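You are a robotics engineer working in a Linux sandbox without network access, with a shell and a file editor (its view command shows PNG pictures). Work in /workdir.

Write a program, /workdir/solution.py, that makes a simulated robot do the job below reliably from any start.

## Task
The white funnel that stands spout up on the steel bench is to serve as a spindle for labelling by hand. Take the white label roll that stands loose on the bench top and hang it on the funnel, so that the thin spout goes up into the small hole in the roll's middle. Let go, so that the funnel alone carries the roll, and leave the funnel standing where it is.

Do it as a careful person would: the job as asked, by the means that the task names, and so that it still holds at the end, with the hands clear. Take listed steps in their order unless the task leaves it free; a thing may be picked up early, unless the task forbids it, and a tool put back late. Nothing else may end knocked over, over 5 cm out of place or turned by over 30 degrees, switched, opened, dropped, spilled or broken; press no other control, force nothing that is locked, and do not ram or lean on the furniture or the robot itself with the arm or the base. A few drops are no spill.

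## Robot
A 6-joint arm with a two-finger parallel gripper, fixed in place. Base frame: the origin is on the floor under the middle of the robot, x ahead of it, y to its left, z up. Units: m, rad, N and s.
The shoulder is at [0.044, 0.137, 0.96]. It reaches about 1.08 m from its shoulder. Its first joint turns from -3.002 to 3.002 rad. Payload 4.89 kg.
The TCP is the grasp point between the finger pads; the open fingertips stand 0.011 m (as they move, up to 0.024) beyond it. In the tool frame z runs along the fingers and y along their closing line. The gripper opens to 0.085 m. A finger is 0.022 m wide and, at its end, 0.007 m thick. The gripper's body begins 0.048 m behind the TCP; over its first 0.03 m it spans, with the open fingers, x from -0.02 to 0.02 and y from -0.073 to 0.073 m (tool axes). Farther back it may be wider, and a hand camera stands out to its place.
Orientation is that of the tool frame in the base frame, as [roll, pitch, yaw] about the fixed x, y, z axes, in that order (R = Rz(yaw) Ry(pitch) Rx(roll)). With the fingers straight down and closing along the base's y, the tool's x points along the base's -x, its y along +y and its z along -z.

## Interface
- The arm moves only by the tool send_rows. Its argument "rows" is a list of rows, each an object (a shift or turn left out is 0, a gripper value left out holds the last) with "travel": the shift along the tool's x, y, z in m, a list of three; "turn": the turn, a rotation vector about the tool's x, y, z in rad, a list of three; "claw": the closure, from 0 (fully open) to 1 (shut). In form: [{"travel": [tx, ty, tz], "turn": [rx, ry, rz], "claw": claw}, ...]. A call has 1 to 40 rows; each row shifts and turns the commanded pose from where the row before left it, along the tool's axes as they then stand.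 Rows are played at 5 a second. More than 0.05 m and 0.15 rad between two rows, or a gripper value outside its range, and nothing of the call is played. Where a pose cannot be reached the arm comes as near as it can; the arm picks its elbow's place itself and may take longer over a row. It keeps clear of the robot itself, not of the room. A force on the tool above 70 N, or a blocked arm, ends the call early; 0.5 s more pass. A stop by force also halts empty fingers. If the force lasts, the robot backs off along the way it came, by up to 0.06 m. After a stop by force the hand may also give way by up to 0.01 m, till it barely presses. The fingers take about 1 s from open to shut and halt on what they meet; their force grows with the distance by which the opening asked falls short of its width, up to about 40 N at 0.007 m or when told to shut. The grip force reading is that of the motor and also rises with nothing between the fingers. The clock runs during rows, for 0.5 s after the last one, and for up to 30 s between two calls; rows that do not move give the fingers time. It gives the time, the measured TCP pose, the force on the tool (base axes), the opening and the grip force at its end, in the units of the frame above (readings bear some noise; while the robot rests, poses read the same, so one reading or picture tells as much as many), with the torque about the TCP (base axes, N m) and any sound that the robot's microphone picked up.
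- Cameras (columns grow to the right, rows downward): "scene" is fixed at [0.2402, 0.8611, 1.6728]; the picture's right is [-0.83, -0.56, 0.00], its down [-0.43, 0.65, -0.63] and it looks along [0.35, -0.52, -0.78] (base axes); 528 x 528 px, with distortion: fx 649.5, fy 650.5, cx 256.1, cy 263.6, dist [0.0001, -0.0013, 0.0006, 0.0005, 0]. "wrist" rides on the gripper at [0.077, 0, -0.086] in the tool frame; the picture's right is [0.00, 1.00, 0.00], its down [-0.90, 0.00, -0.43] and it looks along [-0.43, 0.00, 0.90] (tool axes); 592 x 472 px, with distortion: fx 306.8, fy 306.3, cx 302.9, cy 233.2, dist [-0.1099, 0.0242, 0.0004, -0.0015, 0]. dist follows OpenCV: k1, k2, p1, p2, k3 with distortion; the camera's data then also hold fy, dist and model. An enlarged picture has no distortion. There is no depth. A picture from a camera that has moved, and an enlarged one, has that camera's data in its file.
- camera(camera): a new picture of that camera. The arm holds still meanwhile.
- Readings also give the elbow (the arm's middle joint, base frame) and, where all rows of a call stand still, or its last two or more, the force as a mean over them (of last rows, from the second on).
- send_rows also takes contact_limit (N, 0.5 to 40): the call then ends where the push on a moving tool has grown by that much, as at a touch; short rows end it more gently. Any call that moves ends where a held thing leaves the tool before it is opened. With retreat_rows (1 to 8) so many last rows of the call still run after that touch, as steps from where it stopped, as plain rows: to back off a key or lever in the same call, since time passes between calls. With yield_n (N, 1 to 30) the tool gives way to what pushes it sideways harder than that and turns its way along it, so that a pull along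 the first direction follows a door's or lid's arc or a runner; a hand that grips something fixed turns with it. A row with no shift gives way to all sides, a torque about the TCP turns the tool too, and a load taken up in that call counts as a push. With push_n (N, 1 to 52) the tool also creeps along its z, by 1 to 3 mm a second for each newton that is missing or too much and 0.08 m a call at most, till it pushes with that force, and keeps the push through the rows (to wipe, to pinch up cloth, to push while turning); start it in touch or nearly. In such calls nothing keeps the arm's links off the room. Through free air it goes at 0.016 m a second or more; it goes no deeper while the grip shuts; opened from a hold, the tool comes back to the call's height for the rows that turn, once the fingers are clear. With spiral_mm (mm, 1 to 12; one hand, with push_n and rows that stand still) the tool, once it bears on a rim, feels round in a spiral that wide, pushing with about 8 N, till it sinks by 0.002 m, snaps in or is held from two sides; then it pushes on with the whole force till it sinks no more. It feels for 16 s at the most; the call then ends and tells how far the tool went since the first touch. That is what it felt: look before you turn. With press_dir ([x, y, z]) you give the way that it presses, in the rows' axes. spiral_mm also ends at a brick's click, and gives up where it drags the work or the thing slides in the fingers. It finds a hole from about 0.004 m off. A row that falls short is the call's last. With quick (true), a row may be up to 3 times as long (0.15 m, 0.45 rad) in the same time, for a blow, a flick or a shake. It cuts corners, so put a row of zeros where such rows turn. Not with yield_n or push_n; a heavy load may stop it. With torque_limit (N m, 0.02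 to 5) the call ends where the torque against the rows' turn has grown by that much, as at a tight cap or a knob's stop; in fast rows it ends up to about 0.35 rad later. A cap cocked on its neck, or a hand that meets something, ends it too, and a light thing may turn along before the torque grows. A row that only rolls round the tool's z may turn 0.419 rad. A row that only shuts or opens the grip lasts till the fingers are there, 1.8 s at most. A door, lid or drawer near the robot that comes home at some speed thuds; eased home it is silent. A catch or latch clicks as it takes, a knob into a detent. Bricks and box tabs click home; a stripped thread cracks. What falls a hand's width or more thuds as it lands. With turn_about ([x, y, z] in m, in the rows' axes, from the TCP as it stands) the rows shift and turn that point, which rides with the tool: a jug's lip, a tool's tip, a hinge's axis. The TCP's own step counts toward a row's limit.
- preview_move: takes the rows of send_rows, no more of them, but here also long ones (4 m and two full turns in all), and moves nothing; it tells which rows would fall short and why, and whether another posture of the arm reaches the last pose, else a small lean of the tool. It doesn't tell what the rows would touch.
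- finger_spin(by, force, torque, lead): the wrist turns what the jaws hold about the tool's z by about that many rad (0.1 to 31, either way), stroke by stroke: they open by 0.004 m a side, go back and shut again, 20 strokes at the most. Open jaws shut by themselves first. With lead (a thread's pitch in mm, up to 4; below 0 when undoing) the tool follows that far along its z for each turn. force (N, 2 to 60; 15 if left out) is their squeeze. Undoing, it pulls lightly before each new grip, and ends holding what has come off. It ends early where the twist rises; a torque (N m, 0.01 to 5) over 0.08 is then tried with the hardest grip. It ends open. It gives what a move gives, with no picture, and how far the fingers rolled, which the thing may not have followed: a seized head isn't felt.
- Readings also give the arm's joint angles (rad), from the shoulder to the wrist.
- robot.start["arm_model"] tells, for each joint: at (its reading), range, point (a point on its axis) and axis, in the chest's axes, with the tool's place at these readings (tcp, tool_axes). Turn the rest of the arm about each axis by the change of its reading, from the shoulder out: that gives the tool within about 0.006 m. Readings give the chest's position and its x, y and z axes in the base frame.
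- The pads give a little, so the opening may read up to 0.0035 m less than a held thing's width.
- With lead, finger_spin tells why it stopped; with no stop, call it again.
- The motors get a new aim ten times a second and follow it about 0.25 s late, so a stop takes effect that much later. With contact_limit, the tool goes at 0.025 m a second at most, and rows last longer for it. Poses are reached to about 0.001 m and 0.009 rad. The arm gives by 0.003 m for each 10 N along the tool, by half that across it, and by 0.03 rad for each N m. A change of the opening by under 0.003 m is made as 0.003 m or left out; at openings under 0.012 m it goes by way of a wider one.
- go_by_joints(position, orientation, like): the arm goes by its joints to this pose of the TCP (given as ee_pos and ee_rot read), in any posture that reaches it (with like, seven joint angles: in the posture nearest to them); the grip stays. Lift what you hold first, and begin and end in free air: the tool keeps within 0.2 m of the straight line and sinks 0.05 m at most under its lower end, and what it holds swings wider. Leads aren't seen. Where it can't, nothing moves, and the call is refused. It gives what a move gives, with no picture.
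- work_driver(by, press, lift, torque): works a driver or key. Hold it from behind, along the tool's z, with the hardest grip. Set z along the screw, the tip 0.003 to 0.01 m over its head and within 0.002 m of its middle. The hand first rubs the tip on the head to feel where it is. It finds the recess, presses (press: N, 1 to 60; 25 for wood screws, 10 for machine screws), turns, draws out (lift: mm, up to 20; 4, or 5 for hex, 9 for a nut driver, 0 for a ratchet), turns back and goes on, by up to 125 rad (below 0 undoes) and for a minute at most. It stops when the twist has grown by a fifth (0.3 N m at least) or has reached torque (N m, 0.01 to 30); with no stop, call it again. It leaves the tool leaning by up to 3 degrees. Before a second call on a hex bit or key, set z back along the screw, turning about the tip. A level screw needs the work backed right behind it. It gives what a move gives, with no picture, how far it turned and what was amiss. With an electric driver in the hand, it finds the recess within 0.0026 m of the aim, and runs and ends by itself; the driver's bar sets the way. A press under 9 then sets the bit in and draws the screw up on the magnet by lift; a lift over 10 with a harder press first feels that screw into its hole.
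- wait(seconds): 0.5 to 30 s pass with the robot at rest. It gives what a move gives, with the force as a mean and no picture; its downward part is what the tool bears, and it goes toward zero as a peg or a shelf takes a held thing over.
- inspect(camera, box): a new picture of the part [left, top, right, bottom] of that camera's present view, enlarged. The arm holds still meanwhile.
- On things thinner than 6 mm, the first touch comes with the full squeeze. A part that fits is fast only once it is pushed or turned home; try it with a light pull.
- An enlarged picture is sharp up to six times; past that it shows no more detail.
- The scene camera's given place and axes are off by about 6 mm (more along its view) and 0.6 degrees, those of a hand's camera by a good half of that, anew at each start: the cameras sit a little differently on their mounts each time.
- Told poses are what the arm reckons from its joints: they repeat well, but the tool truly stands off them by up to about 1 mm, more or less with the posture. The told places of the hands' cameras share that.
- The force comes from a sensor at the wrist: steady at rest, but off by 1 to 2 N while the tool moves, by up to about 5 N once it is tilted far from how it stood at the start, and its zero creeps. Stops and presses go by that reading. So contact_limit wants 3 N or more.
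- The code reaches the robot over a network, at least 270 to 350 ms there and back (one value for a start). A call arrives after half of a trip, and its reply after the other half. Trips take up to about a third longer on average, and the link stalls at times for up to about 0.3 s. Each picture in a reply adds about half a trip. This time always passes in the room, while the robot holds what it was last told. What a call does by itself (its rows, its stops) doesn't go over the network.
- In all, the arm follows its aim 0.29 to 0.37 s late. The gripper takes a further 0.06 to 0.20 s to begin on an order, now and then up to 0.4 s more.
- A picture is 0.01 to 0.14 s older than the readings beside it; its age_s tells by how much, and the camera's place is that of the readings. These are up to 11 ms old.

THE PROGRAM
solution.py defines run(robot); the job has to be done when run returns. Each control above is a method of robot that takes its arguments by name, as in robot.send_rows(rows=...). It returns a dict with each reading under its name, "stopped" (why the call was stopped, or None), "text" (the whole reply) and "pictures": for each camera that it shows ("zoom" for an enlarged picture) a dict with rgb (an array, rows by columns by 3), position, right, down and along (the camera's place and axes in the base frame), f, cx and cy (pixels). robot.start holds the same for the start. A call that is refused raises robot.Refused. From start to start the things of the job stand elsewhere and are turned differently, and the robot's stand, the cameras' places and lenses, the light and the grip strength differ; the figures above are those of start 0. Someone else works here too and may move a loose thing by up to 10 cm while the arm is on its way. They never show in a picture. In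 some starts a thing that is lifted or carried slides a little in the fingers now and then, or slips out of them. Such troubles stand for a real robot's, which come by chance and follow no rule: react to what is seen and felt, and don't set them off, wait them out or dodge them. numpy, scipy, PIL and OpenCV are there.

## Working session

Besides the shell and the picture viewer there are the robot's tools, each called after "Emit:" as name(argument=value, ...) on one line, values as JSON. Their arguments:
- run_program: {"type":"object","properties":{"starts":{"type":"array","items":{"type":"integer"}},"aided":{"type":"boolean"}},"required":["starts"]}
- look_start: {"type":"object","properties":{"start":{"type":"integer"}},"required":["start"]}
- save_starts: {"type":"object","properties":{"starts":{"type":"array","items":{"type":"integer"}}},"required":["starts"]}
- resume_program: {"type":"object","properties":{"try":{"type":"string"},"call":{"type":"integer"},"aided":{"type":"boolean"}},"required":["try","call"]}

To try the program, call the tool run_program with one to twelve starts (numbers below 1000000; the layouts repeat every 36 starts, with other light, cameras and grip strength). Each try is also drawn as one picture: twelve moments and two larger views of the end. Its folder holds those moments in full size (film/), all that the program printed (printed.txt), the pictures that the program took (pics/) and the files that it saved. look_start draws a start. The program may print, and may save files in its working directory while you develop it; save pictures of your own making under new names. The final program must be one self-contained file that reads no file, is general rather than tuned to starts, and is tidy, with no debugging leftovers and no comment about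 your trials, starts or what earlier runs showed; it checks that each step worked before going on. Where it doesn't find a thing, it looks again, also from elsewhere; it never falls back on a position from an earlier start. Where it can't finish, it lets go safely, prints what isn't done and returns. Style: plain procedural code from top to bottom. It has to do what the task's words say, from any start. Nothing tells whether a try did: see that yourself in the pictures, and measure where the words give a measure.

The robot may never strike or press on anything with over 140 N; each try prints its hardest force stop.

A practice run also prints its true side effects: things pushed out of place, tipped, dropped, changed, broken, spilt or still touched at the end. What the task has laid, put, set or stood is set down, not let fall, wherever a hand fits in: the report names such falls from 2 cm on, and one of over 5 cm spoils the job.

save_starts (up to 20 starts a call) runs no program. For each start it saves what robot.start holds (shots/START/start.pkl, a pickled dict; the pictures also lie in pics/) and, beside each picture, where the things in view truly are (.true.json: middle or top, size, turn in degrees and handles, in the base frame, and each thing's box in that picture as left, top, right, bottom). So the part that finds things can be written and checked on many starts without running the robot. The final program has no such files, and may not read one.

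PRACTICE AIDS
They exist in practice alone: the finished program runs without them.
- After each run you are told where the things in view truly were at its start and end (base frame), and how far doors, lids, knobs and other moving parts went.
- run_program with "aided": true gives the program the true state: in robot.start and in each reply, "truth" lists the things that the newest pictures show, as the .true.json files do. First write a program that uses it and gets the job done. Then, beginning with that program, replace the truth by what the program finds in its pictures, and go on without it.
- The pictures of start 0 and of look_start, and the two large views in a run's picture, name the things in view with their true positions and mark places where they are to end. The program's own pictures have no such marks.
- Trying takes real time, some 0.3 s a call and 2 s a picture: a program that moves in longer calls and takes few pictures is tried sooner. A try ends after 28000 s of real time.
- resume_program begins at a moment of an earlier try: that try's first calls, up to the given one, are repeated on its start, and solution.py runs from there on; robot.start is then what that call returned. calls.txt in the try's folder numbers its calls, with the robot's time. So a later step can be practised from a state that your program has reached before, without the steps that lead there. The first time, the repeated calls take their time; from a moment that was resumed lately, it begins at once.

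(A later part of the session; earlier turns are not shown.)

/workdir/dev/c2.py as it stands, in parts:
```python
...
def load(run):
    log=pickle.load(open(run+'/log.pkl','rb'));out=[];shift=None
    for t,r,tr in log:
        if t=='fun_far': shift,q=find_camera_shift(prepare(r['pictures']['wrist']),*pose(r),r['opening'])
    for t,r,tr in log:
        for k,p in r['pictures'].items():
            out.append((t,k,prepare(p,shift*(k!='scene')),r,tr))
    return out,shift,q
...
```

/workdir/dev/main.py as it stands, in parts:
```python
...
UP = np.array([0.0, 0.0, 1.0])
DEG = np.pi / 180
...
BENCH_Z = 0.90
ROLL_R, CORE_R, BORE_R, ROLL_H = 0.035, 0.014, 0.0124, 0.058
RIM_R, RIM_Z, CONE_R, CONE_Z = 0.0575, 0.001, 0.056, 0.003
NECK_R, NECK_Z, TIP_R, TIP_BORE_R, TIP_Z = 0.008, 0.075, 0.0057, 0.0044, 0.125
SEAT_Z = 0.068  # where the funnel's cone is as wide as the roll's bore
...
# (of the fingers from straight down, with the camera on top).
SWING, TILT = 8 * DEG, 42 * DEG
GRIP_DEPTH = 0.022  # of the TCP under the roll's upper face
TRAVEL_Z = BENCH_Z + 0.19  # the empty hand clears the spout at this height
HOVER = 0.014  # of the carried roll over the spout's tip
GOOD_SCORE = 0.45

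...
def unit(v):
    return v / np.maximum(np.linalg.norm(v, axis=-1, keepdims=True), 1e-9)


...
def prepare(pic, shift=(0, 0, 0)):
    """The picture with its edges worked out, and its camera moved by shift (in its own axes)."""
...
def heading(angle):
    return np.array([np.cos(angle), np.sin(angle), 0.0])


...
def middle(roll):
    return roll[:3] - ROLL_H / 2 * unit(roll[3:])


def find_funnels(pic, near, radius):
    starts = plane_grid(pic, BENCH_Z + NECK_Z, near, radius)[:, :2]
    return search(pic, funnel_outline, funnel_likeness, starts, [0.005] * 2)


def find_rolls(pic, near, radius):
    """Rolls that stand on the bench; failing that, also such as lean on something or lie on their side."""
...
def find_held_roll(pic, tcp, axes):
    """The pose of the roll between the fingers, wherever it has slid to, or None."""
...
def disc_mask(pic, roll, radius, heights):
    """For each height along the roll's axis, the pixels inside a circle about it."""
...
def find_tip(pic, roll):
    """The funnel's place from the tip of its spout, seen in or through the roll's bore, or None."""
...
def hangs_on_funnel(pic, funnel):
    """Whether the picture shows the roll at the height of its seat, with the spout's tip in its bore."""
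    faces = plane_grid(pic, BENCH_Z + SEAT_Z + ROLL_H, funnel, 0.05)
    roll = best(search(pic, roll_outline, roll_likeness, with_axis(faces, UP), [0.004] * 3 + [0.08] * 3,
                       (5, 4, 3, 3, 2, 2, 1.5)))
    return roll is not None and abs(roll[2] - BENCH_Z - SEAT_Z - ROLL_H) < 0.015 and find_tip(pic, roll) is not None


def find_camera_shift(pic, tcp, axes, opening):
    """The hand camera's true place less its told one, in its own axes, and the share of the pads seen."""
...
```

```bash
cd /workdir/dev; cp main.py part1.py; cat > part2.py <<'E'


# ---------------------------------------------------------------- the arm

def tool_pose(arm):
    return np.array(arm["reading"]["ee_pos"]), Rotation.from_euler("xyz", arm["reading"]["ee_rot"]).as_matrix()


def bearing(arm, point):
    return np.arctan2(point[1] - arm["base"][1], point[0] - arm["base"][0])


def at_height(point, z):
    return np.array([point[0], point[1], z])


def apart(a, b):
    return np.linalg.norm(a[:2] - b[:2])


def hand_axes(arm, tcp, swing, tilt):
    ahead = heading(bearing(arm, tcp) + swing)
    x, z = np.cos(tilt) * ahead + np.sin(tilt) * UP, np.sin(tilt) * ahead - np.cos(tilt) * UP
    return np.column_stack([x, np.cross(z, x), z])


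def attitude(arm):
    tcp, axes = tool_pose(arm)
    swing = (np.arctan2(axes[0, 1], -axes[1, 1]) - bearing(arm, tcp)) % (2 * np.pi)
    return swing, np.arctan2(axes[2, 0], -axes[2, 2])


def arm_chain(arm, joints):
    """The joints' points and axes, and the tool's place and axes, at these joint angles."""
    model = arm["model"]
    turn, offset = arm["chest axes"], arm["chest position"]
    points, axes = [], []
    for point, axis, angle in zip(np.array(model["point"]), np.array(model["axis"]), joints - model["at"]):
        points.append(turn @ point + offset)
        axes.append(turn @ axis)
        turn = turn @ Rotation.from_rotvec(axis * angle).as_matrix()
        offset = points[-1] - turn @ point
    return np.array(points), np.array(axes), turn @ model["tcp"] + offset, turn @ np.array(model["tool_axes"]).T


def joint_points(arm, tcp, swing, tilt):
    """Where the joints stand at this pose of the hand, or None if it can't be reached with a bent elbow."""
    wanted = hand_axes(arm, tcp, swing, tilt)
    low, high = np.array(arm["model"]["range"]).T
    low[3] = 0.2
    joints = np.array([bearing(arm, tcp) - 0.15, 0.6, 0, 1.3, 1.9 + abs(tilt), np.pi / 2, np.pi - 0.15 - swing])
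    for _ in range(30):
        points, axes, place, turn = arm_chain(arm, joints)
        error = np.r_[tcp - place, 0.3 * Rotation.from_matrix(wanted @ turn.T).as_rotvec()]
        if np.linalg.norm(error) < 0.0005:
            return points
        rates = np.c_[np.cross(axes, place - points), 0.3 * axes]
        step = np.linalg.solve(rates @ rates.T + 1e-4 * np.eye(7), rates @ error)
        joints = np.clip(joints + step / max(1, np.abs(step).max() / 0.4), low, high)
    return None


def reachable(arm, tcp, swing, tilt):
    return joint_points(arm, tcp, swing, tilt) is not None


def move(arm, target, swing=None, tilt=None, step=0.028, **limits):
    """Go straight to a place and attitude, easing in and out; True if nothing stopped the arm.

    Where a wide turn of the hand would fall out of reach, the way bows in toward the base."""
    place, axes = tool_pose(arm)
    first = np.r_[place, attitude(arm)]
    last = np.r_[target, first[3] if swing is None else swing, first[4] if tilt is None else tilt]
    turn = np.abs(last - first)[3:].sum() + abs(bearing(arm, target) - bearing(arm, place))

    def on_way(share, bow):
        state = first + share * (last - first)
        return state[:3] - bow * np.sin(np.pi * share) * heading(bearing(arm, state)), state[3], state[4]

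    bow = 0.0
    while turn > 0.6 and bow < 0.25 and not all(reachable(arm, *on_way(s, bow)) for s in (0.15, 0.3, 0.5, 0.7, 0.85)):
        bow += 0.04
    count = int(max((np.linalg.norm(target - place) + np.pi * bow) / step, turn / 0.09)) + 1
    rows = []
    for time in np.arange(1, count + 1) / count:
        next_place, next_swing, next_tilt = on_way(time * time * (3 - 2 * time), bow)
        next_axes = hand_axes(arm, next_place, next_swing, next_tilt)
        rows.append({"travel": (axes.T @ (next_place - place)).tolist(),
                     "turn": Rotation.from_matrix(axes.T @ next_axes).as_rotvec().tolist()})
        place, axes = next_place, next_axes
    for start in range(0, count, 40):
        arm["reading"] = arm["robot"].send_rows(rows=rows[start:start + 40], **limits)
        if arm["reading"]["stopped"]:
            return False
    return True


def rise(arm, z):
    """Go straight up to that height, or as near to it as the arm reaches."""
    tcp = tool_pose(arm)[0]
    while z > tcp[2] and not reachable(arm, at_height(tcp, z), *attitude(arm)):
        z -= 0.01
    return z < tcp[2] + 0.003 or move(arm, at_height(tcp, z), step=0.02)


def set_claw(arm, closure):
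    arm["reading"] = arm["robot"].send_rows(rows=[{"claw": closure}])


def holding(arm):
    return abs(arm["reading"]["opening"] - 2 * ROLL_R) < 0.007 and arm["reading"]["grasp_force"] > 5


def look(arm):
    """A picture of the hand camera, whose mount is measured whenever the open pads show better than before."""
    pic = arm["robot"].camera(camera="wrist")["pictures"]["wrist"]
    if arm["pads seen"] < 0.9 and arm["reading"]["opening"] > 0.083:
        shift, seen = find_camera_shift(prepare(pic), *tool_pose(arm), arm["reading"]["opening"])
        if seen > arm["pads seen"]:
            arm["camera shift"], arm["pads seen"] = shift, seen
    return prepare(pic, arm["camera shift"])


def look_at(arm, place):
    """Go to where the hand camera has a place on the bench in clear view, and take a picture."""
    rise(arm, TRAVEL_Z)
    distance = np.clip(apart(place, arm["base"]) - 0.15, 0.45, 0.88)
    stand = at_height(arm["base"] + distance * heading(bearing(arm, place)), TRAVEL_Z + 0.02)
    if np.linalg.norm(stand - tool_pose(arm)[0]) > 0.01 or not np.allclose(attitude(arm), (SWING, TILT), atol=0.05):
        move(arm, stand, SWING, TILT)
    return look(arm)


def places_to_look(arm, find, last_seen):
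    """Where a thing was last, where the scene camera has something like it, and then all along the bench."""
    if last_seen is not None:
        yield last_seen
    scene = prepare(arm["robot"].camera(camera="scene")["pictures"]["scene"])
    for score, values in find(scene, arm["base"], 1.2)[:3]:
        if score > 0.3:
            yield values
    if last_seen is not None:
        for side in (1, -1):
            yield last_seen[:2] + 0.17 * heading(bearing(arm, last_seen) + side * np.pi / 2)[:2]
    for angle in np.arange(10, 101, 18) * DEG:
        yield arm["base"] + 0.85 * heading(angle)


def locate(arm, find, last_seen):
    """Find a thing with the hand camera, from right in front of it; None if it shows nowhere."""
    for place in places_to_look(arm, find, last_seen):
        for _ in range(3):
            found = best(find(look_at(arm, place), place, 0.35))
            if found is None:
                break
            if apart(found, place) < 0.06:
                return found
            place = found
    return None


# ---------------------------------------------------------------- taking the roll

def room_by_funnel(arm, tcp, swing, tilt, funnel):
    """The least gap to the funnel while hand and wrist come straight down to this pose; -1 if out of reach."""
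    points = joint_points(arm, tcp, swing, tilt)
    if points is None or not reachable(arm, at_height(tcp, TRAVEL_Z - 0.02), swing, tilt):
        return -1.0
    hand = np.array([[0, side * y, z, r] for side in (1, -1) for y, z, r in
                     ((0.05, 0, 0.016), (0.055, -0.03, 0.02), (0.055, -0.06, 0.022))]
                    + [[0, 0, z, 0.045] for z in (-0.09, -0.14, -0.19, -0.24)] + [[0.077, 0, -0.09, 0.025]])
    wrist = np.linspace(points[4], 1.4 * points[5] - 0.4 * points[4], 5)
    centres = np.vstack([tcp + hand[:, :3] @ hand_axes(arm, tcp, swing, tilt).T, wrist])
    radii = np.r_[hand[:, 3], [0.05] * len(wrist)]
    heights = np.linspace(0, TIP_Z, 20)
    widths = np.interp(heights, [0, NECK_Z, TIP_Z], [RIM_R, NECK_R, TIP_R])
    beside = np.linalg.norm(centres[:, :2] - funnel, axis=1)[:, None] - widths
    above = centres[:, 2:] - BENCH_Z - heights
    return (np.hypot(np.maximum(beside, 0), np.maximum(above, 0)).min(axis=1) - radii).min()


def plan_grasp(arm, roll, funnel):
    """(TCP, swing, tilt) of a grasp that clears the funnel and lets the roll reach the spout, or None."""
    axis = unit(roll[3:])
    options = []
    if axis[2] > np.cos(25 * DEG):
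        hover = at_height(funnel, BENCH_Z + TIP_Z + HOVER + ROLL_H - GRIP_DEPTH) + 0.012 * heading(bearing(arm, funnel))
        tilts = [tilt for tilt in np.arange(TILT, STEEPEST_TILT, 4 * DEG) if reachable(arm, hover, SWING, tilt)]
        for swing in np.array([SWING / DEG, 25, 335, 45, 315, 65, 295, 90, 270]) * DEG:
            options += [(roll[:3] - GRIP_DEPTH * axis, swing, tilt) for tilt in tilts + [STEEPEST_TILT]]
    else:
        for end in (axis, -axis) if axis[2] < np.cos(70 * DEG) else (axis,):
            tcp = middle(roll) + (ROLL_H / 2 - GRIP_DEPTH) * end + 0.002 * UP
            swing = np.clip((np.arctan2(end[1], end[0]) - bearing(arm, tcp)) % (2 * np.pi), SWING, 340 * DEG)
            options.append((tcp, swing, STEEPEST_TILT - np.arccos(end[2])))
        options.sort(key=lambda option: abs(option[1] - np.pi))
    roomiest, most_room = None, -0.5
    for option in options:
        room = room_by_funnel(arm, *option, funnel)
        if room > 0.01:
            return option
        if room > most_room:
            roomiest, most_room = option, room
    return roomiest


def pick_up(arm, roll, grasp):
    """Come down over the roll, look again, and grip and lift it; True if it is in the hand then."""
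    tcp, swing, tilt = grasp
    if not (move(arm, at_height(tcp, TRAVEL_Z - 0.01), swing, tilt) and move(arm, tcp + 0.06 * UP)):
        return False
    seen = best(find_rolls(look(arm), roll, 0.06))
    if seen is None or apart(middle(seen), middle(roll)) > 0.02:
        return False
    tcp = tcp + middle(seen) - middle(roll)
    if apart(tcp, tool_pose(arm)[0]) > 0.003:
        move(arm, tcp + 0.055 * UP)
    move(arm, tcp, step=0.012, contact_limit=6)
    if np.linalg.norm(tool_pose(arm)[0] - tcp) > 0.008:
        return False
    set_claw(arm, 1.0)
    return holding(arm) and rise(arm, BENCH_Z + TIP_Z + HOVER + ROLL_H - GRIP_DEPTH + 0.005) and holding(arm)


# ---------------------------------------------------------------- hanging it on the spout

def foot_of(roll):
    return roll[:3] - ROLL_H * unit(roll[3:])


def look_at_held_roll(arm):
    """A picture, and the roll's pose in the fingers and in the tool's axes (None if it isn't seen there)."""
    pic = look(arm)
    tcp, axes = tool_pose(arm)
    roll = find_held_roll(pic, tcp, axes)
    if roll is None:
        arm["reading"] = arm["robot"].wait(seconds=0.5)
    else:
        arm["grip"] = axes.T @ (foot_of(roll) - tcp), axes.T @ unit(roll[3:])
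    return pic, roll


def bring_roll(arm, foot, swing=SWING, **options):
    """Bring the held roll's foot to a place, as upright as the reach allows; True if it got there."""
    offset, axis = arm["grip"]
    upright = np.arctan2(axis[0], -axis[2])
    for tilt in np.minimum(upright + np.arange(0, 9, 2) * DEG, STEEPEST_TILT + 10 * DEG):
        tcp = foot - hand_axes(arm, foot, swing, tilt) @ offset
        if reachable(arm, tcp, swing, tilt):
            return move(arm, tcp, swing, tilt, **options) and holding(arm)
    return False


def line_up(arm, funnel):
    """Bring the roll's bore over the spout. Returns whether it is there, and the funnel's place."""
    side_views = 0
    for _ in range(8):
        pic, roll = look_at_held_roll(arm)
        if roll is None:
            break
        sure = False
        if apart(foot_of(roll), funnel) > 0.015:
            hidden = disc_mask(pic, roll, ROLL_R + 0.002, [ROLL_H])[0]
            seen = best(find_funnels(dict(pic, free=pic["free"] * ~hidden), funnel, 0.15))
        else:
            seen = find_tip(pic, roll)
            sure = seen is not None or side_views > 1
            if not sure:
                seen = locate(arm, find_funnels, funnel)
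                if seen is None or not holding(arm):
                    break
        if seen is not None:
            side_views = side_views + 1 if apart(seen, funnel) < 0.006 else 1
            funnel = seen
        error = apart(foot_of(roll), funnel)
        lean = np.arccos(unit(roll[3:])[2])
        if sure and error < 0.002 and lean < 3 * DEG:
            return True, funnel
        if not bring_roll(arm, at_height(funnel, BENCH_Z + TIP_Z + HOVER), step=0.02):
            break
        if sure and error < 0.006:
            return True, funnel
    return False, funnel


def lower_onto_spout(arm):
    """Lower the roll till the cone bears it; True if it is seated with the spout in its bore."""
    for _ in range(3):
        tcp, axes = tool_pose(arm)
        way_down = (tcp + axes @ arm["grip"][0])[2] - (BENCH_Z + SEAT_Z - 0.006)
        move(arm, tcp - way_down * UP, step=0.012, contact_limit=3.5)
        if not holding(arm):
            return False
        pic, roll = look_at_held_roll(arm)
        tip = None if roll is None else find_tip(pic, roll)
        if tip is None:
            return False
        if foot_of(roll)[2] < BENCH_Z + SEAT_Z + 0.008:
            return True
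        if apart(tip, foot_of(roll)) > 0.004:
            return False
    return False


def hang(arm, funnel):
    """Carry the roll over the bench to the funnel and seat it. Returns whether it is seated, and the funnel's place."""
    tcp = tool_pose(arm)[0]
    beside = funnel + unit(tcp[:2] - funnel) * min(0.13, apart(tcp, funnel))
    if not bring_roll(arm, at_height(beside, BENCH_Z + TIP_Z + HOVER + 0.005)):
        return False, funnel
    for _ in range(3):
        lined_up, funnel = line_up(arm, funnel)
        if not lined_up:
            break
        top = tool_pose(arm)[0][2]
        if lower_onto_spout(arm):
            return True, funnel
        if not (holding(arm) and rise(arm, top + 0.005)):
            break
    return False, funnel


def set_down(arm, place, funnel):
    """Stand the held roll back on the bench, clear of the funnel."""
    place = funnel + unit(place[:2] - funnel) * max(0.14, apart(place, funnel))
    rise(arm, TRAVEL_Z)
    bring_roll(arm, at_height(place, BENCH_Z + TIP_Z + HOVER))
    if holding(arm):
        move(arm, at_height(tool_pose(arm)[0], BENCH_Z + 0.02), step=0.012, contact_limit=5)


def let_go(arm):
    """Open the fingers and draw them off, up and back."""
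    set_claw(arm, 0.0)
    tcp, axes = tool_pose(arm)
    if tcp[2] < TRAVEL_Z - 0.03:
        move(arm, tcp + 0.05 * UP - 0.02 * axes[:, 2], step=0.015)


# ---------------------------------------------------------------- the job

def run(robot):
    chest, chest_axes = np.array(robot.start["chest position"]), np.array(robot.start["chest axes"]).T
    model = robot.start["arm_model"]
    arm = {"robot": robot, "reading": robot.start, "model": model, "chest position": chest, "chest axes": chest_axes,
           "base": chest + chest_axes @ model["point"][0], "camera shift": np.zeros(3), "pads seen": 0.4}
    funnel = roll = None
    problem = "every attempt to take and seat the roll failed"
    for _ in range(ATTEMPTS):
        funnel = locate(arm, find_funnels, funnel)
        if funnel is None:
            problem = "no upright funnel was found"
            break
        roll = locate(arm, find_rolls, roll)
        if roll is None:
            problem = "the roll was not found on the bench"
            break
        grasp = plan_grasp(arm, roll, funnel)
        if grasp is None:
            problem = "the roll lies out of the hand's reach"
            break

        # Until a picture tells better, the roll is taken to sit in the fingers as planned.
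        axis = hand_axes(arm, *grasp).T @ unit(roll[3:])
        axis *= -np.sign(axis[2]) if abs(axis[0]) < 0.3 else np.sign(axis[0])
        arm["grip"] = (GRIP_DEPTH - ROLL_H) * axis, axis
        if not pick_up(arm, roll, grasp):
            print("The roll is not in the hand; looking for it again.")
            let_go(arm)
            continue

        seated, funnel = hang(arm, funnel)
        if not seated:
            print("The roll could not be seated; setting it down." if holding(arm) else "The roll slipped out.")
            if holding(arm):
                set_down(arm, roll, funnel)
        roll = tool_pose(arm)[0]
        let_go(arm)
        if apart(roll, funnel) < 0.06:
            for _ in range(2):
                if hangs_on_funnel(look_at(arm, funnel), funnel):
                    print("Done: the roll hangs on the funnel's spout and the hand is clear.")
                    return
                if not seated:
                    break
                move(arm, tool_pose(arm)[0] + 0.03 * UP)
    rise(arm, TRAVEL_Z)
    print(f"Not done: the roll is not seen to hang on the funnel; {problem}.")
E
sed -i 's/^SWING, TILT = 8 \* DEG, 42 \* DEG/SWING, TILT, STEEPEST_TILT = 8 * DEG, 42 * DEG, 54 * DEG/; s/^GOOD_SCORE = 0.45/GOOD_SCORE = 0.5\nATTEMPTS = 10/' part1.py
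cat > wrap.py <<'E'


# ======== development logging
import pickle as _pk
_L = []; _P = []
def _wrap(name):
    f = globals()[name]
    def g(*a, **k):
        r = f(*a, **k)
        _L.append(f'   {name} -> {_fmt(r)}')
        return r
    globals()[name] = g
def _fmt(r):
    if isinstance(r, np.ndarray): return str(r.round(4).tolist())
    if isinstance(r, (tuple, list)): return '(' + ', '.join(_fmt(x) for x in r[:3]) + ')'
    if isinstance(r, float): return f'{r:.3f}'
    return str(r)
_best = best
def best(res):
    _L.append('   best ' + _fmt(res[:1]) + str([round(x[0], 2) for x in res[1:3]])); return _best(res)
for _n in ('find_camera_shift', 'plan_grasp', 'pick_up', 'line_up', 'lower_onto_spout', 'hangs_on_funnel'): _wrap(_n)
class _R:
    def __init__(s, r): s.r = r; s.start = r.start; s.Refused = r.Refused; s.last = r.start
    def __getattr__(s, n):
        def g(**k):
            r = getattr(s.r, n)(**k)
            tr = [(t['name'][0], t['centre'], t.get('tilt')) for t in r.get('truth', []) if t['name'] in ('label roll', 'funnel')]
            if 'ee_pos' in r:
                s.last = r
                _L.append(f"{r['time']} {n}{len(k.get('rows', []))} {r['ee_pos']} F{r['contact_force']} o{r['opening']} g{r['grasp_force']} {str(r['stopped'])[:50]} {tr}" + (' THUD' if 'thud' in r['text'] else ''))
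            else:
                _L.append(f"pic{len(_P)} {k} {tr}"); _P.append((k['camera'], r['pictures'][k['camera']], {a: b for a, b in s.last.items() if a != 'pictures'}, tr))
            return r
        return g
_run = run
def run(robot):
    try: _run(_R(robot))
    finally:
        open('lines.txt', 'w').write('\n'.join(_L) + '\n'); _pk.dump(_P, open('pics.pkl', 'wb'))
E
cat > build.sh <<'E'
cd /workdir/dev; cat part1.py part2.py > main.py; cat main.py "$@" > ../solution.py; python -c "import main"
E
sh build.sh wrap.py; python - <<'E'
import pickle,time
from main import *
d=pickle.load(open('../shots/7/start.pkl','rb'));m=d['arm_model'];c=np.array(d['chest position'])
arm={"reading":d,"model":m,"chest position":c,"chest axes":np.eye(3),"base":c+m['point'][0]}
print(np.degrees(attitude(arm)))
for sw,ti in((8,42),(8,50),(8,54),(25,42),(335,42),(90,42),(270,42),(180,-36),(90,-36),(270,-36),(8,-36),(340,-36),(130,0)):
    t=time.time();print(sw,ti,[[round(float(r),2) for r in np.arange(.45,1.12,.01) if reachable(arm,np.array([.06,r,z]),sw*DEG,ti*DEG)][::1][k] for z in(.936,1.08) for k in(0,-1)],round(time.time()-t,1))
print(plan_grasp(arm,np.array([.312,.957,.958,0,0,1]),np.array([.486,.946])))
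E
```

```text
[ 7.91668316e+01 -1.51660692e-21]
8 42 [0.45, 1.05, 0.45, 1.02] 0.4
8 50 [0.45, 1.07, 0.45, 1.04] 0.4
8 54 [0.45, 1.07, 0.45, 1.05] 0.4
25 42 [0.45, 1.04, 0.45, 1.01] 0.4
335 42 [0.45, 1.03, 0.45, 1.0] 0.5
90 42 [0.45, 0.88, 0.45, 0.83] 0.9
270 42 [0.45, 0.89, 0.45, 0.84] 0.8
180 -36 [0.45, 1.03, 0.45, 1.0] 0.4
90 -36 [0.45, 0.89, 0.45, 0.84] 0.8
270 -36 [0.45, 0.88, 0.45, 0.83] 0.8
8 -36 [0.45, 0.73, 0.45, 0.67] 1.1
340 -36 [0.62, 0.73, 0.62, 0.67] 1.5
130 0 [0.45, 0.89, 0.45, 0.83] 0.7
(array([0.312, 0.957, 0.936]), np.float64(0.13962634015954636), 0.9424777960769379)
```

```bash
cd /workdir/dev && cat part1.py
```

```text
"""Hang the label roll on the spout of the upturned funnel.

The roll is taken across its sides with the hand tilted so that the hand camera looks down through
its core. Things are found by laying their outlines on the edges in a picture: roughly with the
scene camera, exactly with the hand camera, whose mount is first measured against the finger pads.
"""
import cv2
import numpy as np
from scipy.spatial.transform import Rotation

UP = np.array([0.0, 0.0, 1.0])
DEG = np.pi / 180

# Sizes in metres. Heights on a thing count from its foot.
BENCH_Z = 0.90
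ROLL_R, CORE_R, BORE_R, ROLL_H = 0.035, 0.014, 0.0124, 0.058
RIM_R, RIM_Z, CONE_R, CONE_Z = 0.0575, 0.001, 0.056, 0.003
NECK_R, NECK_Z, TIP_R, TIP_BORE_R, TIP_Z = 0.008, 0.075, 0.0057, 0.0044, 0.125
SEAT_Z = 0.068  # where the funnel's cone is as wide as the roll's bore
PAD_HALF_WIDTH, PAD_THICKNESS, PAD_SKIN, PAD_END, PAD_CORNER = 0.0105, 0.0066, 0.0003, 0.0107, 0.0083

# The hand's attitude is a swing (its heading less the bearing from the arm's base) and a tilt
# (of the fingers from straight down, with the camera on top).
SWING, TILT, STEEPEST_TILT = 8 * DEG, 42 * DEG, 54 * DEG
GRIP_DEPTH = 0.022  # of the TCP under the roll's upper face
TRAVEL_Z = BENCH_Z + 0.19  # the empty hand clears the spout at this height
HOVER = 0.014  # of the carried roll over the spout's tip
GOOD_SCORE = 0.5
ATTEMPTS = 10


# ---------------------------------------------------------------- pictures

def unit(v):
    return v / np.maximum(np.linalg.norm(v, axis=-1, keepdims=True), 1e-9)


def camera_axes(pic):
    return np.array([pic["right"], pic["down"], pic["along"]], float)


def project(pic, points):
    """Pixels (column, row) of base-frame points; far off the picture where they are out of view."""
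    local = (points - pic["position"]) @ camera_axes(pic).T
    depth = np.maximum(local[..., 2], 1e-4)
    x, y = np.clip(local[..., 0] / depth, -2, 2), np.clip(local[..., 1] / depth, -2, 2)
    k1, k2, p1, p2, k3 = pic["dist"]
    r2 = x * x + y * y
    gain = 1 + r2 * (k1 + r2 * (k2 + r2 * k3))
    u = pic["f"] * (x * gain + 2 * p1 * x * y + p2 * (r2 + 2 * x * x)) + pic["cx"]
    v = pic["fy"] * (y * gain + p1 * (r2 + 2 * y * y) + 2 * p2 * x * y) + pic["cy"]
    return np.where((local[..., 2:] > 0.01) & (r2[..., None] < 3), np.stack([u, v], -1), -1e4)


def sample(image, pixels):
    """Interpolated values of an image at pixels of shape (m, n, 2); zero outside it."""
    return cv2.remap(image, pixels.astype(np.float32), None, cv2.INTER_LINEAR)


def prepare(pic, shift=(0, 0, 0)):
    """The picture with its edges worked out, and its camera moved by shift (in its own axes)."""
    colour = cv2.GaussianBlur(np.asarray(pic["rgb"], np.float32), (0, 0), 0.7)
    grey = colour.mean(axis=2)
    slope = np.dstack([cv2.Sobel(grey, cv2.CV_32F, 1, 0), cv2.Sobel(grey, cv2.CV_32F, 0, 1)]) / 8
    steep = np.linalg.norm(slope, axis=2)
    grain = max(float(np.median(steep)), 0.4)
    angle = 2 * np.arctan2(slope[..., 1], slope[..., 0])
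    weight = steep ** 2 / (steep ** 2 + (3 * grain) ** 2)
    free = np.zeros(grey.shape, np.float32)
    free[2:-2, 2:-2] = 1
    return dict(pic, position=pic["position"] + np.array(shift) @ camera_axes(pic),
                fy=pic.get("fy", pic["f"]), dist=np.array(pic.get("dist", np.zeros(5)), float),
                colour=colour, grey=grey, slope=slope, grain=grain, free=free,
                direction=np.dstack([weight * np.cos(angle), weight * np.sin(angle)]))


def plane_grid(pic, z, near, radius, pitch=2):
    """Points of the level plane at z, about pitch pixels apart, that lie within radius of near."""
    rows, columns = pic["grey"].shape
    pixels = np.stack(np.meshgrid(np.arange(0.0, columns, pitch), np.arange(0.0, rows, pitch)), -1)
    matrix = np.array([[pic["f"], 0, pic["cx"]], [0, pic["fy"], pic["cy"]], [0, 0, 1]])
    flat = cv2.undistortPoints(pixels.reshape(-1, 1, 2), matrix, pic["dist"])[:, 0]
    rays = np.c_[flat, np.ones(len(flat))] @ camera_axes(pic)
    rays = rays[rays[:, 2] < -0.1]
    points = pic["position"] + rays * (z - pic["position"][2]) / rays[:, 2:]
    return points[np.linalg.norm(points[:, :2] - near[:2], axis=1) < radius]


# ---------------------------------------------------------------- outlines
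# An outline is a list of parts, each for many placings at once: points on an edge, points a step
# further along it, which of them show, and the sign of the brightness step there (0: either).

def facing(pic, feet, axes):
    """Frames of round things, turned to the camera, with its distance from and height along their axes."""
    axes = np.broadcast_to(axes, feet.shape)
    height = ((pic["position"] - feet) * axes).sum(axis=1, keepdims=True)
    across = pic["position"] - feet - height * axes + [1e-7, 2e-7, 0]
    front = unit(across)
    frame = [v[:, None] for v in (feet, front, np.cross(axes, front), axes)]
    return frame, np.linalg.norm(across, axis=1, keepdims=True), height


def on_round(frame, radius, height, angle):
    foot, front, side, axis = frame
    radius, height, angle = (np.asarray(v)[..., None] for v in (radius, height, angle))
    return foot + radius * (np.cos(angle) * front + np.sin(angle) * side) + height * axis


def ring(frame, radius, height, count, sign=0, least_cosine=-1.0):
    """A circle about the axis; it shows as far round from the front as least_cosine tells."""
    angle = (np.arange(count) + 0.5) * 2 * np.pi / count
    points = on_round(frame, radius, height, angle)
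    shown = np.broadcast_to(np.cos(angle) >= least_cosine, points.shape[:2])
    return points, on_round(frame, radius, height, angle + 0.01), shown, sign


def grazing_cosine(low, high, distance, height):
    """Cosine of the angle at which the view grazes a round wall from low to high (radius, height)."""
    slant = (low[0] - high[0]) / (high[1] - low[1])
    return (low[0] - slant * (height - low[1])) / distance


def flanks(frame, low, high, distance, height, count):
    """The two straight edges of a round wall's silhouette."""
    cosine = grazing_cosine(low, high, distance, height)
    angle = np.arccos(np.clip(cosine, -1, 1)) * np.repeat([1, -1], count)
    share = np.tile(np.linspace(0.1, 0.9, count), 2)
    points, ahead = (on_round(frame, low[0] + s * (high[0] - low[0]), low[1] + s * (high[1] - low[1]), angle)
                     for s in (share, share + 0.01))
    return points, ahead, np.broadcast_to(np.abs(cosine) < 0.9, angle.shape), 0


def roll_frames(pic, poses):
    """A roll's pose is the middle of its upper (or nearer) face, then its axis out of that face."""
    axes = unit(poses[:, 3:])
    return facing(pic, poses[:, :3] - ROLL_H * axes, axes)


def roll_outline(pic, poses, detail):
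    """Two groups of parts: the roll's body, and its core."""
    frame, distance, height = roll_frames(pic, poses)
    wall = (ROLL_R, 0.0), (ROLL_R, ROLL_H)
    body = [ring(frame, ROLL_R, ROLL_H, 20 * detail),
            flanks(frame, *wall, distance, height, 4 * detail),
            ring(frame, ROLL_R, 0.0, 20 * detail, 0, grazing_cosine(*wall, distance, height) + 0.1)]
    return body, [ring(frame, CORE_R, ROLL_H, 8 * detail, -1), ring(frame, BORE_R, ROLL_H, 8 * detail, -1)]


def held_roll_outline(pic, poses, detail):
    """What shows of a roll between the fingers: its face, and the bore's far end through the core."""
    frame, distance, height = roll_frames(pic, poses)
    points, ahead, _, sign = ring(frame, BORE_R, 0.0, 12 * detail, 1)
    at_face = points + (pic["position"] - points) * (ROLL_H / height)[..., None] - poses[:, None, :3]
    far_end = points, ahead, np.linalg.norm(at_face, axis=2) < BORE_R - 0.001, sign
    core = [ring(frame, CORE_R, ROLL_H, 8 * detail, -1), ring(frame, BORE_R, ROLL_H, 8 * detail, -1)]
    return [ring(frame, ROLL_R, ROLL_H, 20 * detail), far_end], core


def funnel_frames(pic, places):
    return facing(pic, np.c_[places, np.full(len(places), BENCH_Z)], UP)


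def tip_outline(pic, places, detail):
    """Two groups of parts: the outer and the inner edge of the spout's tip."""
    frame = funnel_frames(pic, places)[0]
    return [ring(frame, TIP_R, TIP_Z, 6 * detail)], [ring(frame, TIP_BORE_R, TIP_Z, 6 * detail)]


def funnel_outline(pic, places, detail):
    """Two groups of parts: the funnel's cone, and its spout."""
    frame, distance, height = funnel_frames(pic, places)
    cone, spout = ((CONE_R, CONE_Z), (NECK_R, NECK_Z)), ((NECK_R, NECK_Z), (TIP_R, TIP_Z))
    outer, inner = tip_outline(pic, places, detail)
    return ([ring(frame, RIM_R, RIM_Z, 30 * detail, 0, grazing_cosine(*cone, distance, height)),
             flanks(frame, *cone, distance, height, 5 * detail)],
            [flanks(frame, *spout, distance, height, 6 * detail)] + outer + inner)


def pad_outline(tcp, axes, opening, shifts):
    """The edges of the open finger pads, moved against each shift of the hand camera."""
    w, inner, outer = PAD_HALF_WIDTH, opening / 2 - PAD_SKIN, opening / 2 + PAD_THICKNESS
    edges = [((w, outer - 0.001, PAD_CORNER), (w, inner + 0.002, PAD_CORNER)),
             ((0.006, inner, PAD_END), (-0.006, inner, PAD_END)),
             ((-w, inner, 0.002), (-w, inner, -0.02)),
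             ((w, outer, 0.0), (w, outer, PAD_CORNER - 0.002))]
    outline = []
    for side in (1, -1):
        for edge in edges:
            a, b = (tcp + axes @ (np.array(end) * [1, side, 1]) for end in edge)
            points = np.linspace(a, b, 8) - shifts[:, None]
            outline.append((points, points + 0.01 * (b - a), np.ones(points.shape[:2], bool), -side))
    return outline


# ---------------------------------------------------------------- fitting outlines to pictures

def outline_pixels(pic, outline):
    """Pixels, edge normals, visibility and signs of all points of an outline."""
    points, ahead, shown = (np.concatenate([part[k] for part in outline], axis=1) for k in range(3))
    pixels = project(pic, points)
    normals = unit(project(pic, ahead) - pixels)[..., ::-1] * [1, -1]
    signs = np.concatenate([np.full(part[0].shape[1], part[3]) for part in outline])
    return pixels, normals, shown & (sample(pic["free"], pixels) > 0.99), signs


def agreement(pic, groups, field):
    """For each placing, how well the picture's edges run along both groups of an outline (0 to 1)."""
    product = 1.0
    for outline in groups:
        pixels, normals, shown, signs = outline_pixels(pic, outline)
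        found, nx, ny = sample(field, pixels), normals[..., 0], normals[..., 1]
        along = (found[..., 0] * (nx * nx - ny * ny) + found[..., 1] * 2 * nx * ny) * shown
        product = product * np.maximum(along.sum(axis=1) / np.maximum(shown.sum(axis=1), 0.35 * len(signs)), 0)
    return np.sqrt(product)


def nearest_edges(pic, pixels, normals, signs, reach):
    """Distance along each normal to the clearest edge within reach, and whether there is one."""
    steps = np.arange(-reach - 0.25, reach + 0.3, 0.25)
    slope = sample(pic["slope"], pixels[:, None] + steps[None, :, None] * normals[:, None])
    across = (slope * normals[:, None]).sum(axis=2)
    across = np.where(signs[:, None] == 0, np.abs(across), across * signs[:, None])
    peak = (across >= np.roll(across, 1, axis=1)) & (across >= np.roll(across, -1, axis=1))
    peak &= (across > 2.5 * pic["grain"]) & (across > 0.85 * np.linalg.norm(slope, axis=2))
    peak[:, [0, -1]] = False
    merit = peak * np.sqrt(np.abs(across)) * np.exp(-(steps / reach) ** 2)
    return steps[merit.argmax(axis=1)], peak.any(axis=1)


def fit(pic, model, guess, spread, reaches):
    """Move a model's parameters, each by about its spread at most, till its outline lies on edges.

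    Returns them with the share of the outline that found an edge."""
    spread = np.array(spread, float)
    values = np.array(guess, float)
    nudges = np.vstack([np.zeros(len(spread)), np.diag(spread * 0.01)])
    for reach in reaches:
        pixels, normals, shown, signs = outline_pixels(pic, model(values + nudges))
        gap, found = nearest_edges(pic, pixels[0], normals[0], signs, reach)
        found &= shown.all(axis=0)
        rates = ((pixels[1:] - pixels[0]) * normals[0]).sum(axis=2).T / 0.01
        step = np.zeros(len(spread))
        for _ in range(4):
            weighted = rates.T * found / (1 + ((gap - rates @ step) / (0.3 * reach)) ** 2)
            step = np.linalg.solve(weighted @ rates + np.eye(len(spread)), weighted @ gap + (guess - values) / spread)
        values += step * spread
    return values, found.sum() / max(shown[0].sum(), 1)


def search(pic, outline_of, likeness_of, starts, spread, reaches=(3, 3, 2, 2, 1.5)):
    """The placings near starts that the picture bears out best, as (score, parameters), best first."""
    field = cv2.GaussianBlur(pic["direction"], (0, 0), 1.2)
    scores = np.zeros(len(starts))
    for first in range(0, len(starts), 4000):
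        batch = np.arange(first, min(first + 4000, len(starts)))
        likeness = likeness_of(pic, starts[batch])
        batch, likeness = batch[likeness > 0.2], likeness[likeness > 0.2]
        if len(batch):
            scores[batch] = likeness * agreement(pic, outline_of(pic, starts[batch], 1), field)
    results = []
    while len(results) < 6 and scores.size and scores.max() > 0.03:
        start = starts[scores.argmax()]
        scores[(np.abs(starts - start) < 1.5 * np.array(spread)).all(axis=1)] = 0
        values = fit(pic, lambda v: sum(outline_of(pic, v, 4), []), start, spread, reaches)[0][None]
        score = likeness_of(pic, values) * agreement(pic, outline_of(pic, values, 4), pic["direction"])
        results.append((float(score[0]), values[0]))
    return sorted(results, key=lambda result: -result[0])


def best(results):
    return results[0][1] if results and results[0][0] > GOOD_SCORE else None


def mean_over(pic, image, points):
    """Mean of an image (with channels) over those points of each placing that are in view."""
    pixels = project(pic, points)
    shown = (sample(pic["free"], pixels) > 0.99)[..., None]
    return (sample(image, pixels) * shown).sum(axis=1) / np.maximum(shown.sum(axis=1), 1)


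def whiteness(colour):
    """1 for a light, colourless surface, falling to 0 for a dark or coloured one."""
    tint = np.ptp(colour, axis=1) / (colour.max(axis=1) + 1)
    return np.clip((0.4 - tint) / 0.15, 0, 1) * np.clip((colour.mean(axis=1) - 30) / 40, 0, 1)


def roll_likeness(pic, poses):
    """0 to 1: a white face, turned to the camera, with a dark, brownish core in its middle."""
    frame, distance, height = roll_frames(pic, poses)
    face = mean_over(pic, pic["colour"], ring(frame, 0.024, ROLL_H, 8)[0])
    core = (mean_over(pic, pic["colour"], ring(frame, 0.011, ROLL_H, 8)[0]) + 1) / (face + 1)
    darker = np.clip((0.85 - core.mean(axis=1)) / 0.3, 0, 1)
    browner = np.clip((1 - core[:, 2] / core[:, 0]) / 0.15, 0, 1)
    return whiteness(face) * darker * (0.5 + 0.5 * browner) * (height - ROLL_H > 0.2 * distance)[:, 0]


def funnel_likeness(pic, places):
    """0 to 1: a white, evenly shaded cone."""
    frame = funnel_frames(pic, places)[0]
    height = np.repeat([0.018, 0.034, 0.05], 7)
    radius = np.interp(height, [CONE_Z, NECK_Z], [CONE_R, NECK_R])
    points = on_round(frame, radius, height, np.tile(np.linspace(-1.3, 1.3, 7), 3))
    means = mean_over(pic, np.dstack([pic["colour"], np.linalg.norm(pic["slope"], axis=2)]), points)
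    roughness = means[:, 3] / (means[:, :3].mean(axis=1) + 1)
    return whiteness(means[:, :3]) * np.clip((0.08 - roughness) / 0.05, 0, 1)


# ---------------------------------------------------------------- finding things in one picture

def heading(angle):
    return np.array([np.cos(angle), np.sin(angle), 0.0])


def with_axis(faces, axis):
    return np.c_[faces, np.tile(axis, (len(faces), 1))]


def middle(roll):
    return roll[:3] - ROLL_H / 2 * unit(roll[3:])


def find_funnels(pic, near, radius):
    starts = plane_grid(pic, BENCH_Z + NECK_Z, near, radius)[:, :2]
    return search(pic, funnel_outline, funnel_likeness, starts, [0.005] * 2)


def find_rolls(pic, near, radius):
    """Rolls that stand on the bench; failing that, also such as lean on something or lie on their side."""
    faces = plane_grid(pic, BENCH_Z + ROLL_H, near, radius)
    results = search(pic, roll_outline, roll_likeness, with_axis(faces, UP), [0.005, 0.005, 0.0001] + [0.001] * 3)
    if results and results[0][0] > 0.7:
        return results
    starts = [np.zeros((0, 6))]
    for lean, count, raised in ((0, 1, 0.008), (15, 8, 0), (30, 12, 0), (50, 16, 0), (70, 18, 0), (90, 24, 0)):
        z = BENCH_Z + raised + ROLL_R * np.sin(lean * DEG) + ROLL_H * np.cos(lean * DEG)
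        faces = plane_grid(pic, z, near, radius)
        pixels = project(pic, faces[:, None])[:, 0].round().astype(int)
        lighter = cv2.dilate(pic["grey"], np.ones((61, 61), np.uint8))
        core = (pic["grey"] < 0.6 * lighter) & (pic["colour"][..., 0] > 1.15 * pic["colour"][..., 2])
        faces = faces[cv2.dilate(core.astype(np.uint8), np.ones((9, 9), np.uint8))[pixels[:, 1], pixels[:, 0]] > 0]
        for angle in np.arange(count) * 2 * np.pi / count:
            starts.append(with_axis(faces, np.sin(lean * DEG) * heading(angle) + np.cos(lean * DEG) * UP))
    results += search(pic, roll_outline, roll_likeness, np.vstack(starts), [0.005, 0.005, 0.001] + [0.1] * 3,
                      (5, 4, 3, 3, 2, 2, 1.5))
    return sorted(results, key=lambda result: -result[0])


def find_held_roll(pic, tcp, axes):
    """The pose of the roll between the fingers, wherever it has slid to, or None."""
    starts = []
    for lean in np.arange(10, 81, 5) * DEG:
        axis = axes @ [np.sin(lean), 0, -np.cos(lean)]
        across, along = np.meshgrid(np.arange(-0.02, 0.0201, 0.001), np.arange(0.002, 0.042, 0.002))
        faces = tcp + along.reshape(-1, 1) * axis + across.reshape(-1, 1) * np.cross(axes[:, 1], axis)
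        starts.append(with_axis(faces, axis))
    return best(search(pic, held_roll_outline, roll_likeness, np.vstack(starts), [0.002] * 3 + [0.05] * 3,
                       (7, 6, 5, 4, 3, 3, 2, 2, 1.5)))


def disc_mask(pic, roll, radius, heights):
    """For each height along the roll's axis, the pixels inside a circle about it."""
    frame = roll_frames(pic, roll[None])[0]
    masks = np.zeros((len(heights),) + pic["grey"].shape, np.uint8)
    for mask, height in zip(masks, heights):
        cv2.fillConvexPoly(mask, project(pic, ring(frame, radius, height, 36)[0])[0].round().astype(np.int32), 1)
    return masks > 0


def find_tip(pic, roll):
    """The funnel's place from the tip of its spout, seen in or through the roll's bore, or None."""
    axis = unit(roll[3:])
    depth = min((roll[2] - BENCH_Z - TIP_Z) / axis[2], ROLL_H)
    window = disc_mask(pic, roll, BORE_R - 0.0005, [ROLL_H, ROLL_H - max(depth, 0)]).all(axis=0)
    pic = dict(pic, free=pic["free"] * window)
    starts = plane_grid(pic, BENCH_Z + TIP_Z, roll[:3] - depth * axis, 0.016, 1)[:, :2]
    return best(search(pic, tip_outline, lambda _, places: np.ones(len(places)), starts, [0.001] * 2, (2, 1.5, 1, 1)))


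def hangs_on_funnel(pic, funnel):
    """Whether the picture shows the roll at the height of its seat, with the spout's tip in its bore."""
    faces = plane_grid(pic, BENCH_Z + SEAT_Z + ROLL_H, funnel, 0.05)
    roll = best(search(pic, roll_outline, roll_likeness, with_axis(faces, UP), [0.004] * 3 + [0.08] * 3,
                       (5, 4, 3, 3, 2, 2, 1.5)))
    return roll is not None and abs(roll[2] - BENCH_Z - SEAT_Z - ROLL_H) < 0.015 and find_tip(pic, roll) is not None


def find_camera_shift(pic, tcp, axes, opening):
    """The hand camera's true place less its told one, in its own axes, and the share of the pads seen."""
    def model(shifts):
        return pad_outline(tcp, axes, opening, shifts @ camera_axes(pic))

    across, along = np.arange(-0.012, 0.0121, 0.001), np.arange(-0.024, 0.0241, 0.001)
    shifts = np.stack(np.meshgrid(across, across, along), -1).reshape(-1, 3)
    pixels, normals, _, signs = outline_pixels(pic, model(shifts))
    slope = cv2.GaussianBlur(pic["slope"] / (pic["grey"][..., None] + 20), (0, 0), 1.2)
    contrast = np.tanh((sample(slope, pixels) * normals).sum(axis=2) * signs / 0.05).mean(axis=1)
    return fit(pic, model, shifts[contrast.argmax()], [0.003] * 3, (3, 2, 2, 1.5))
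```

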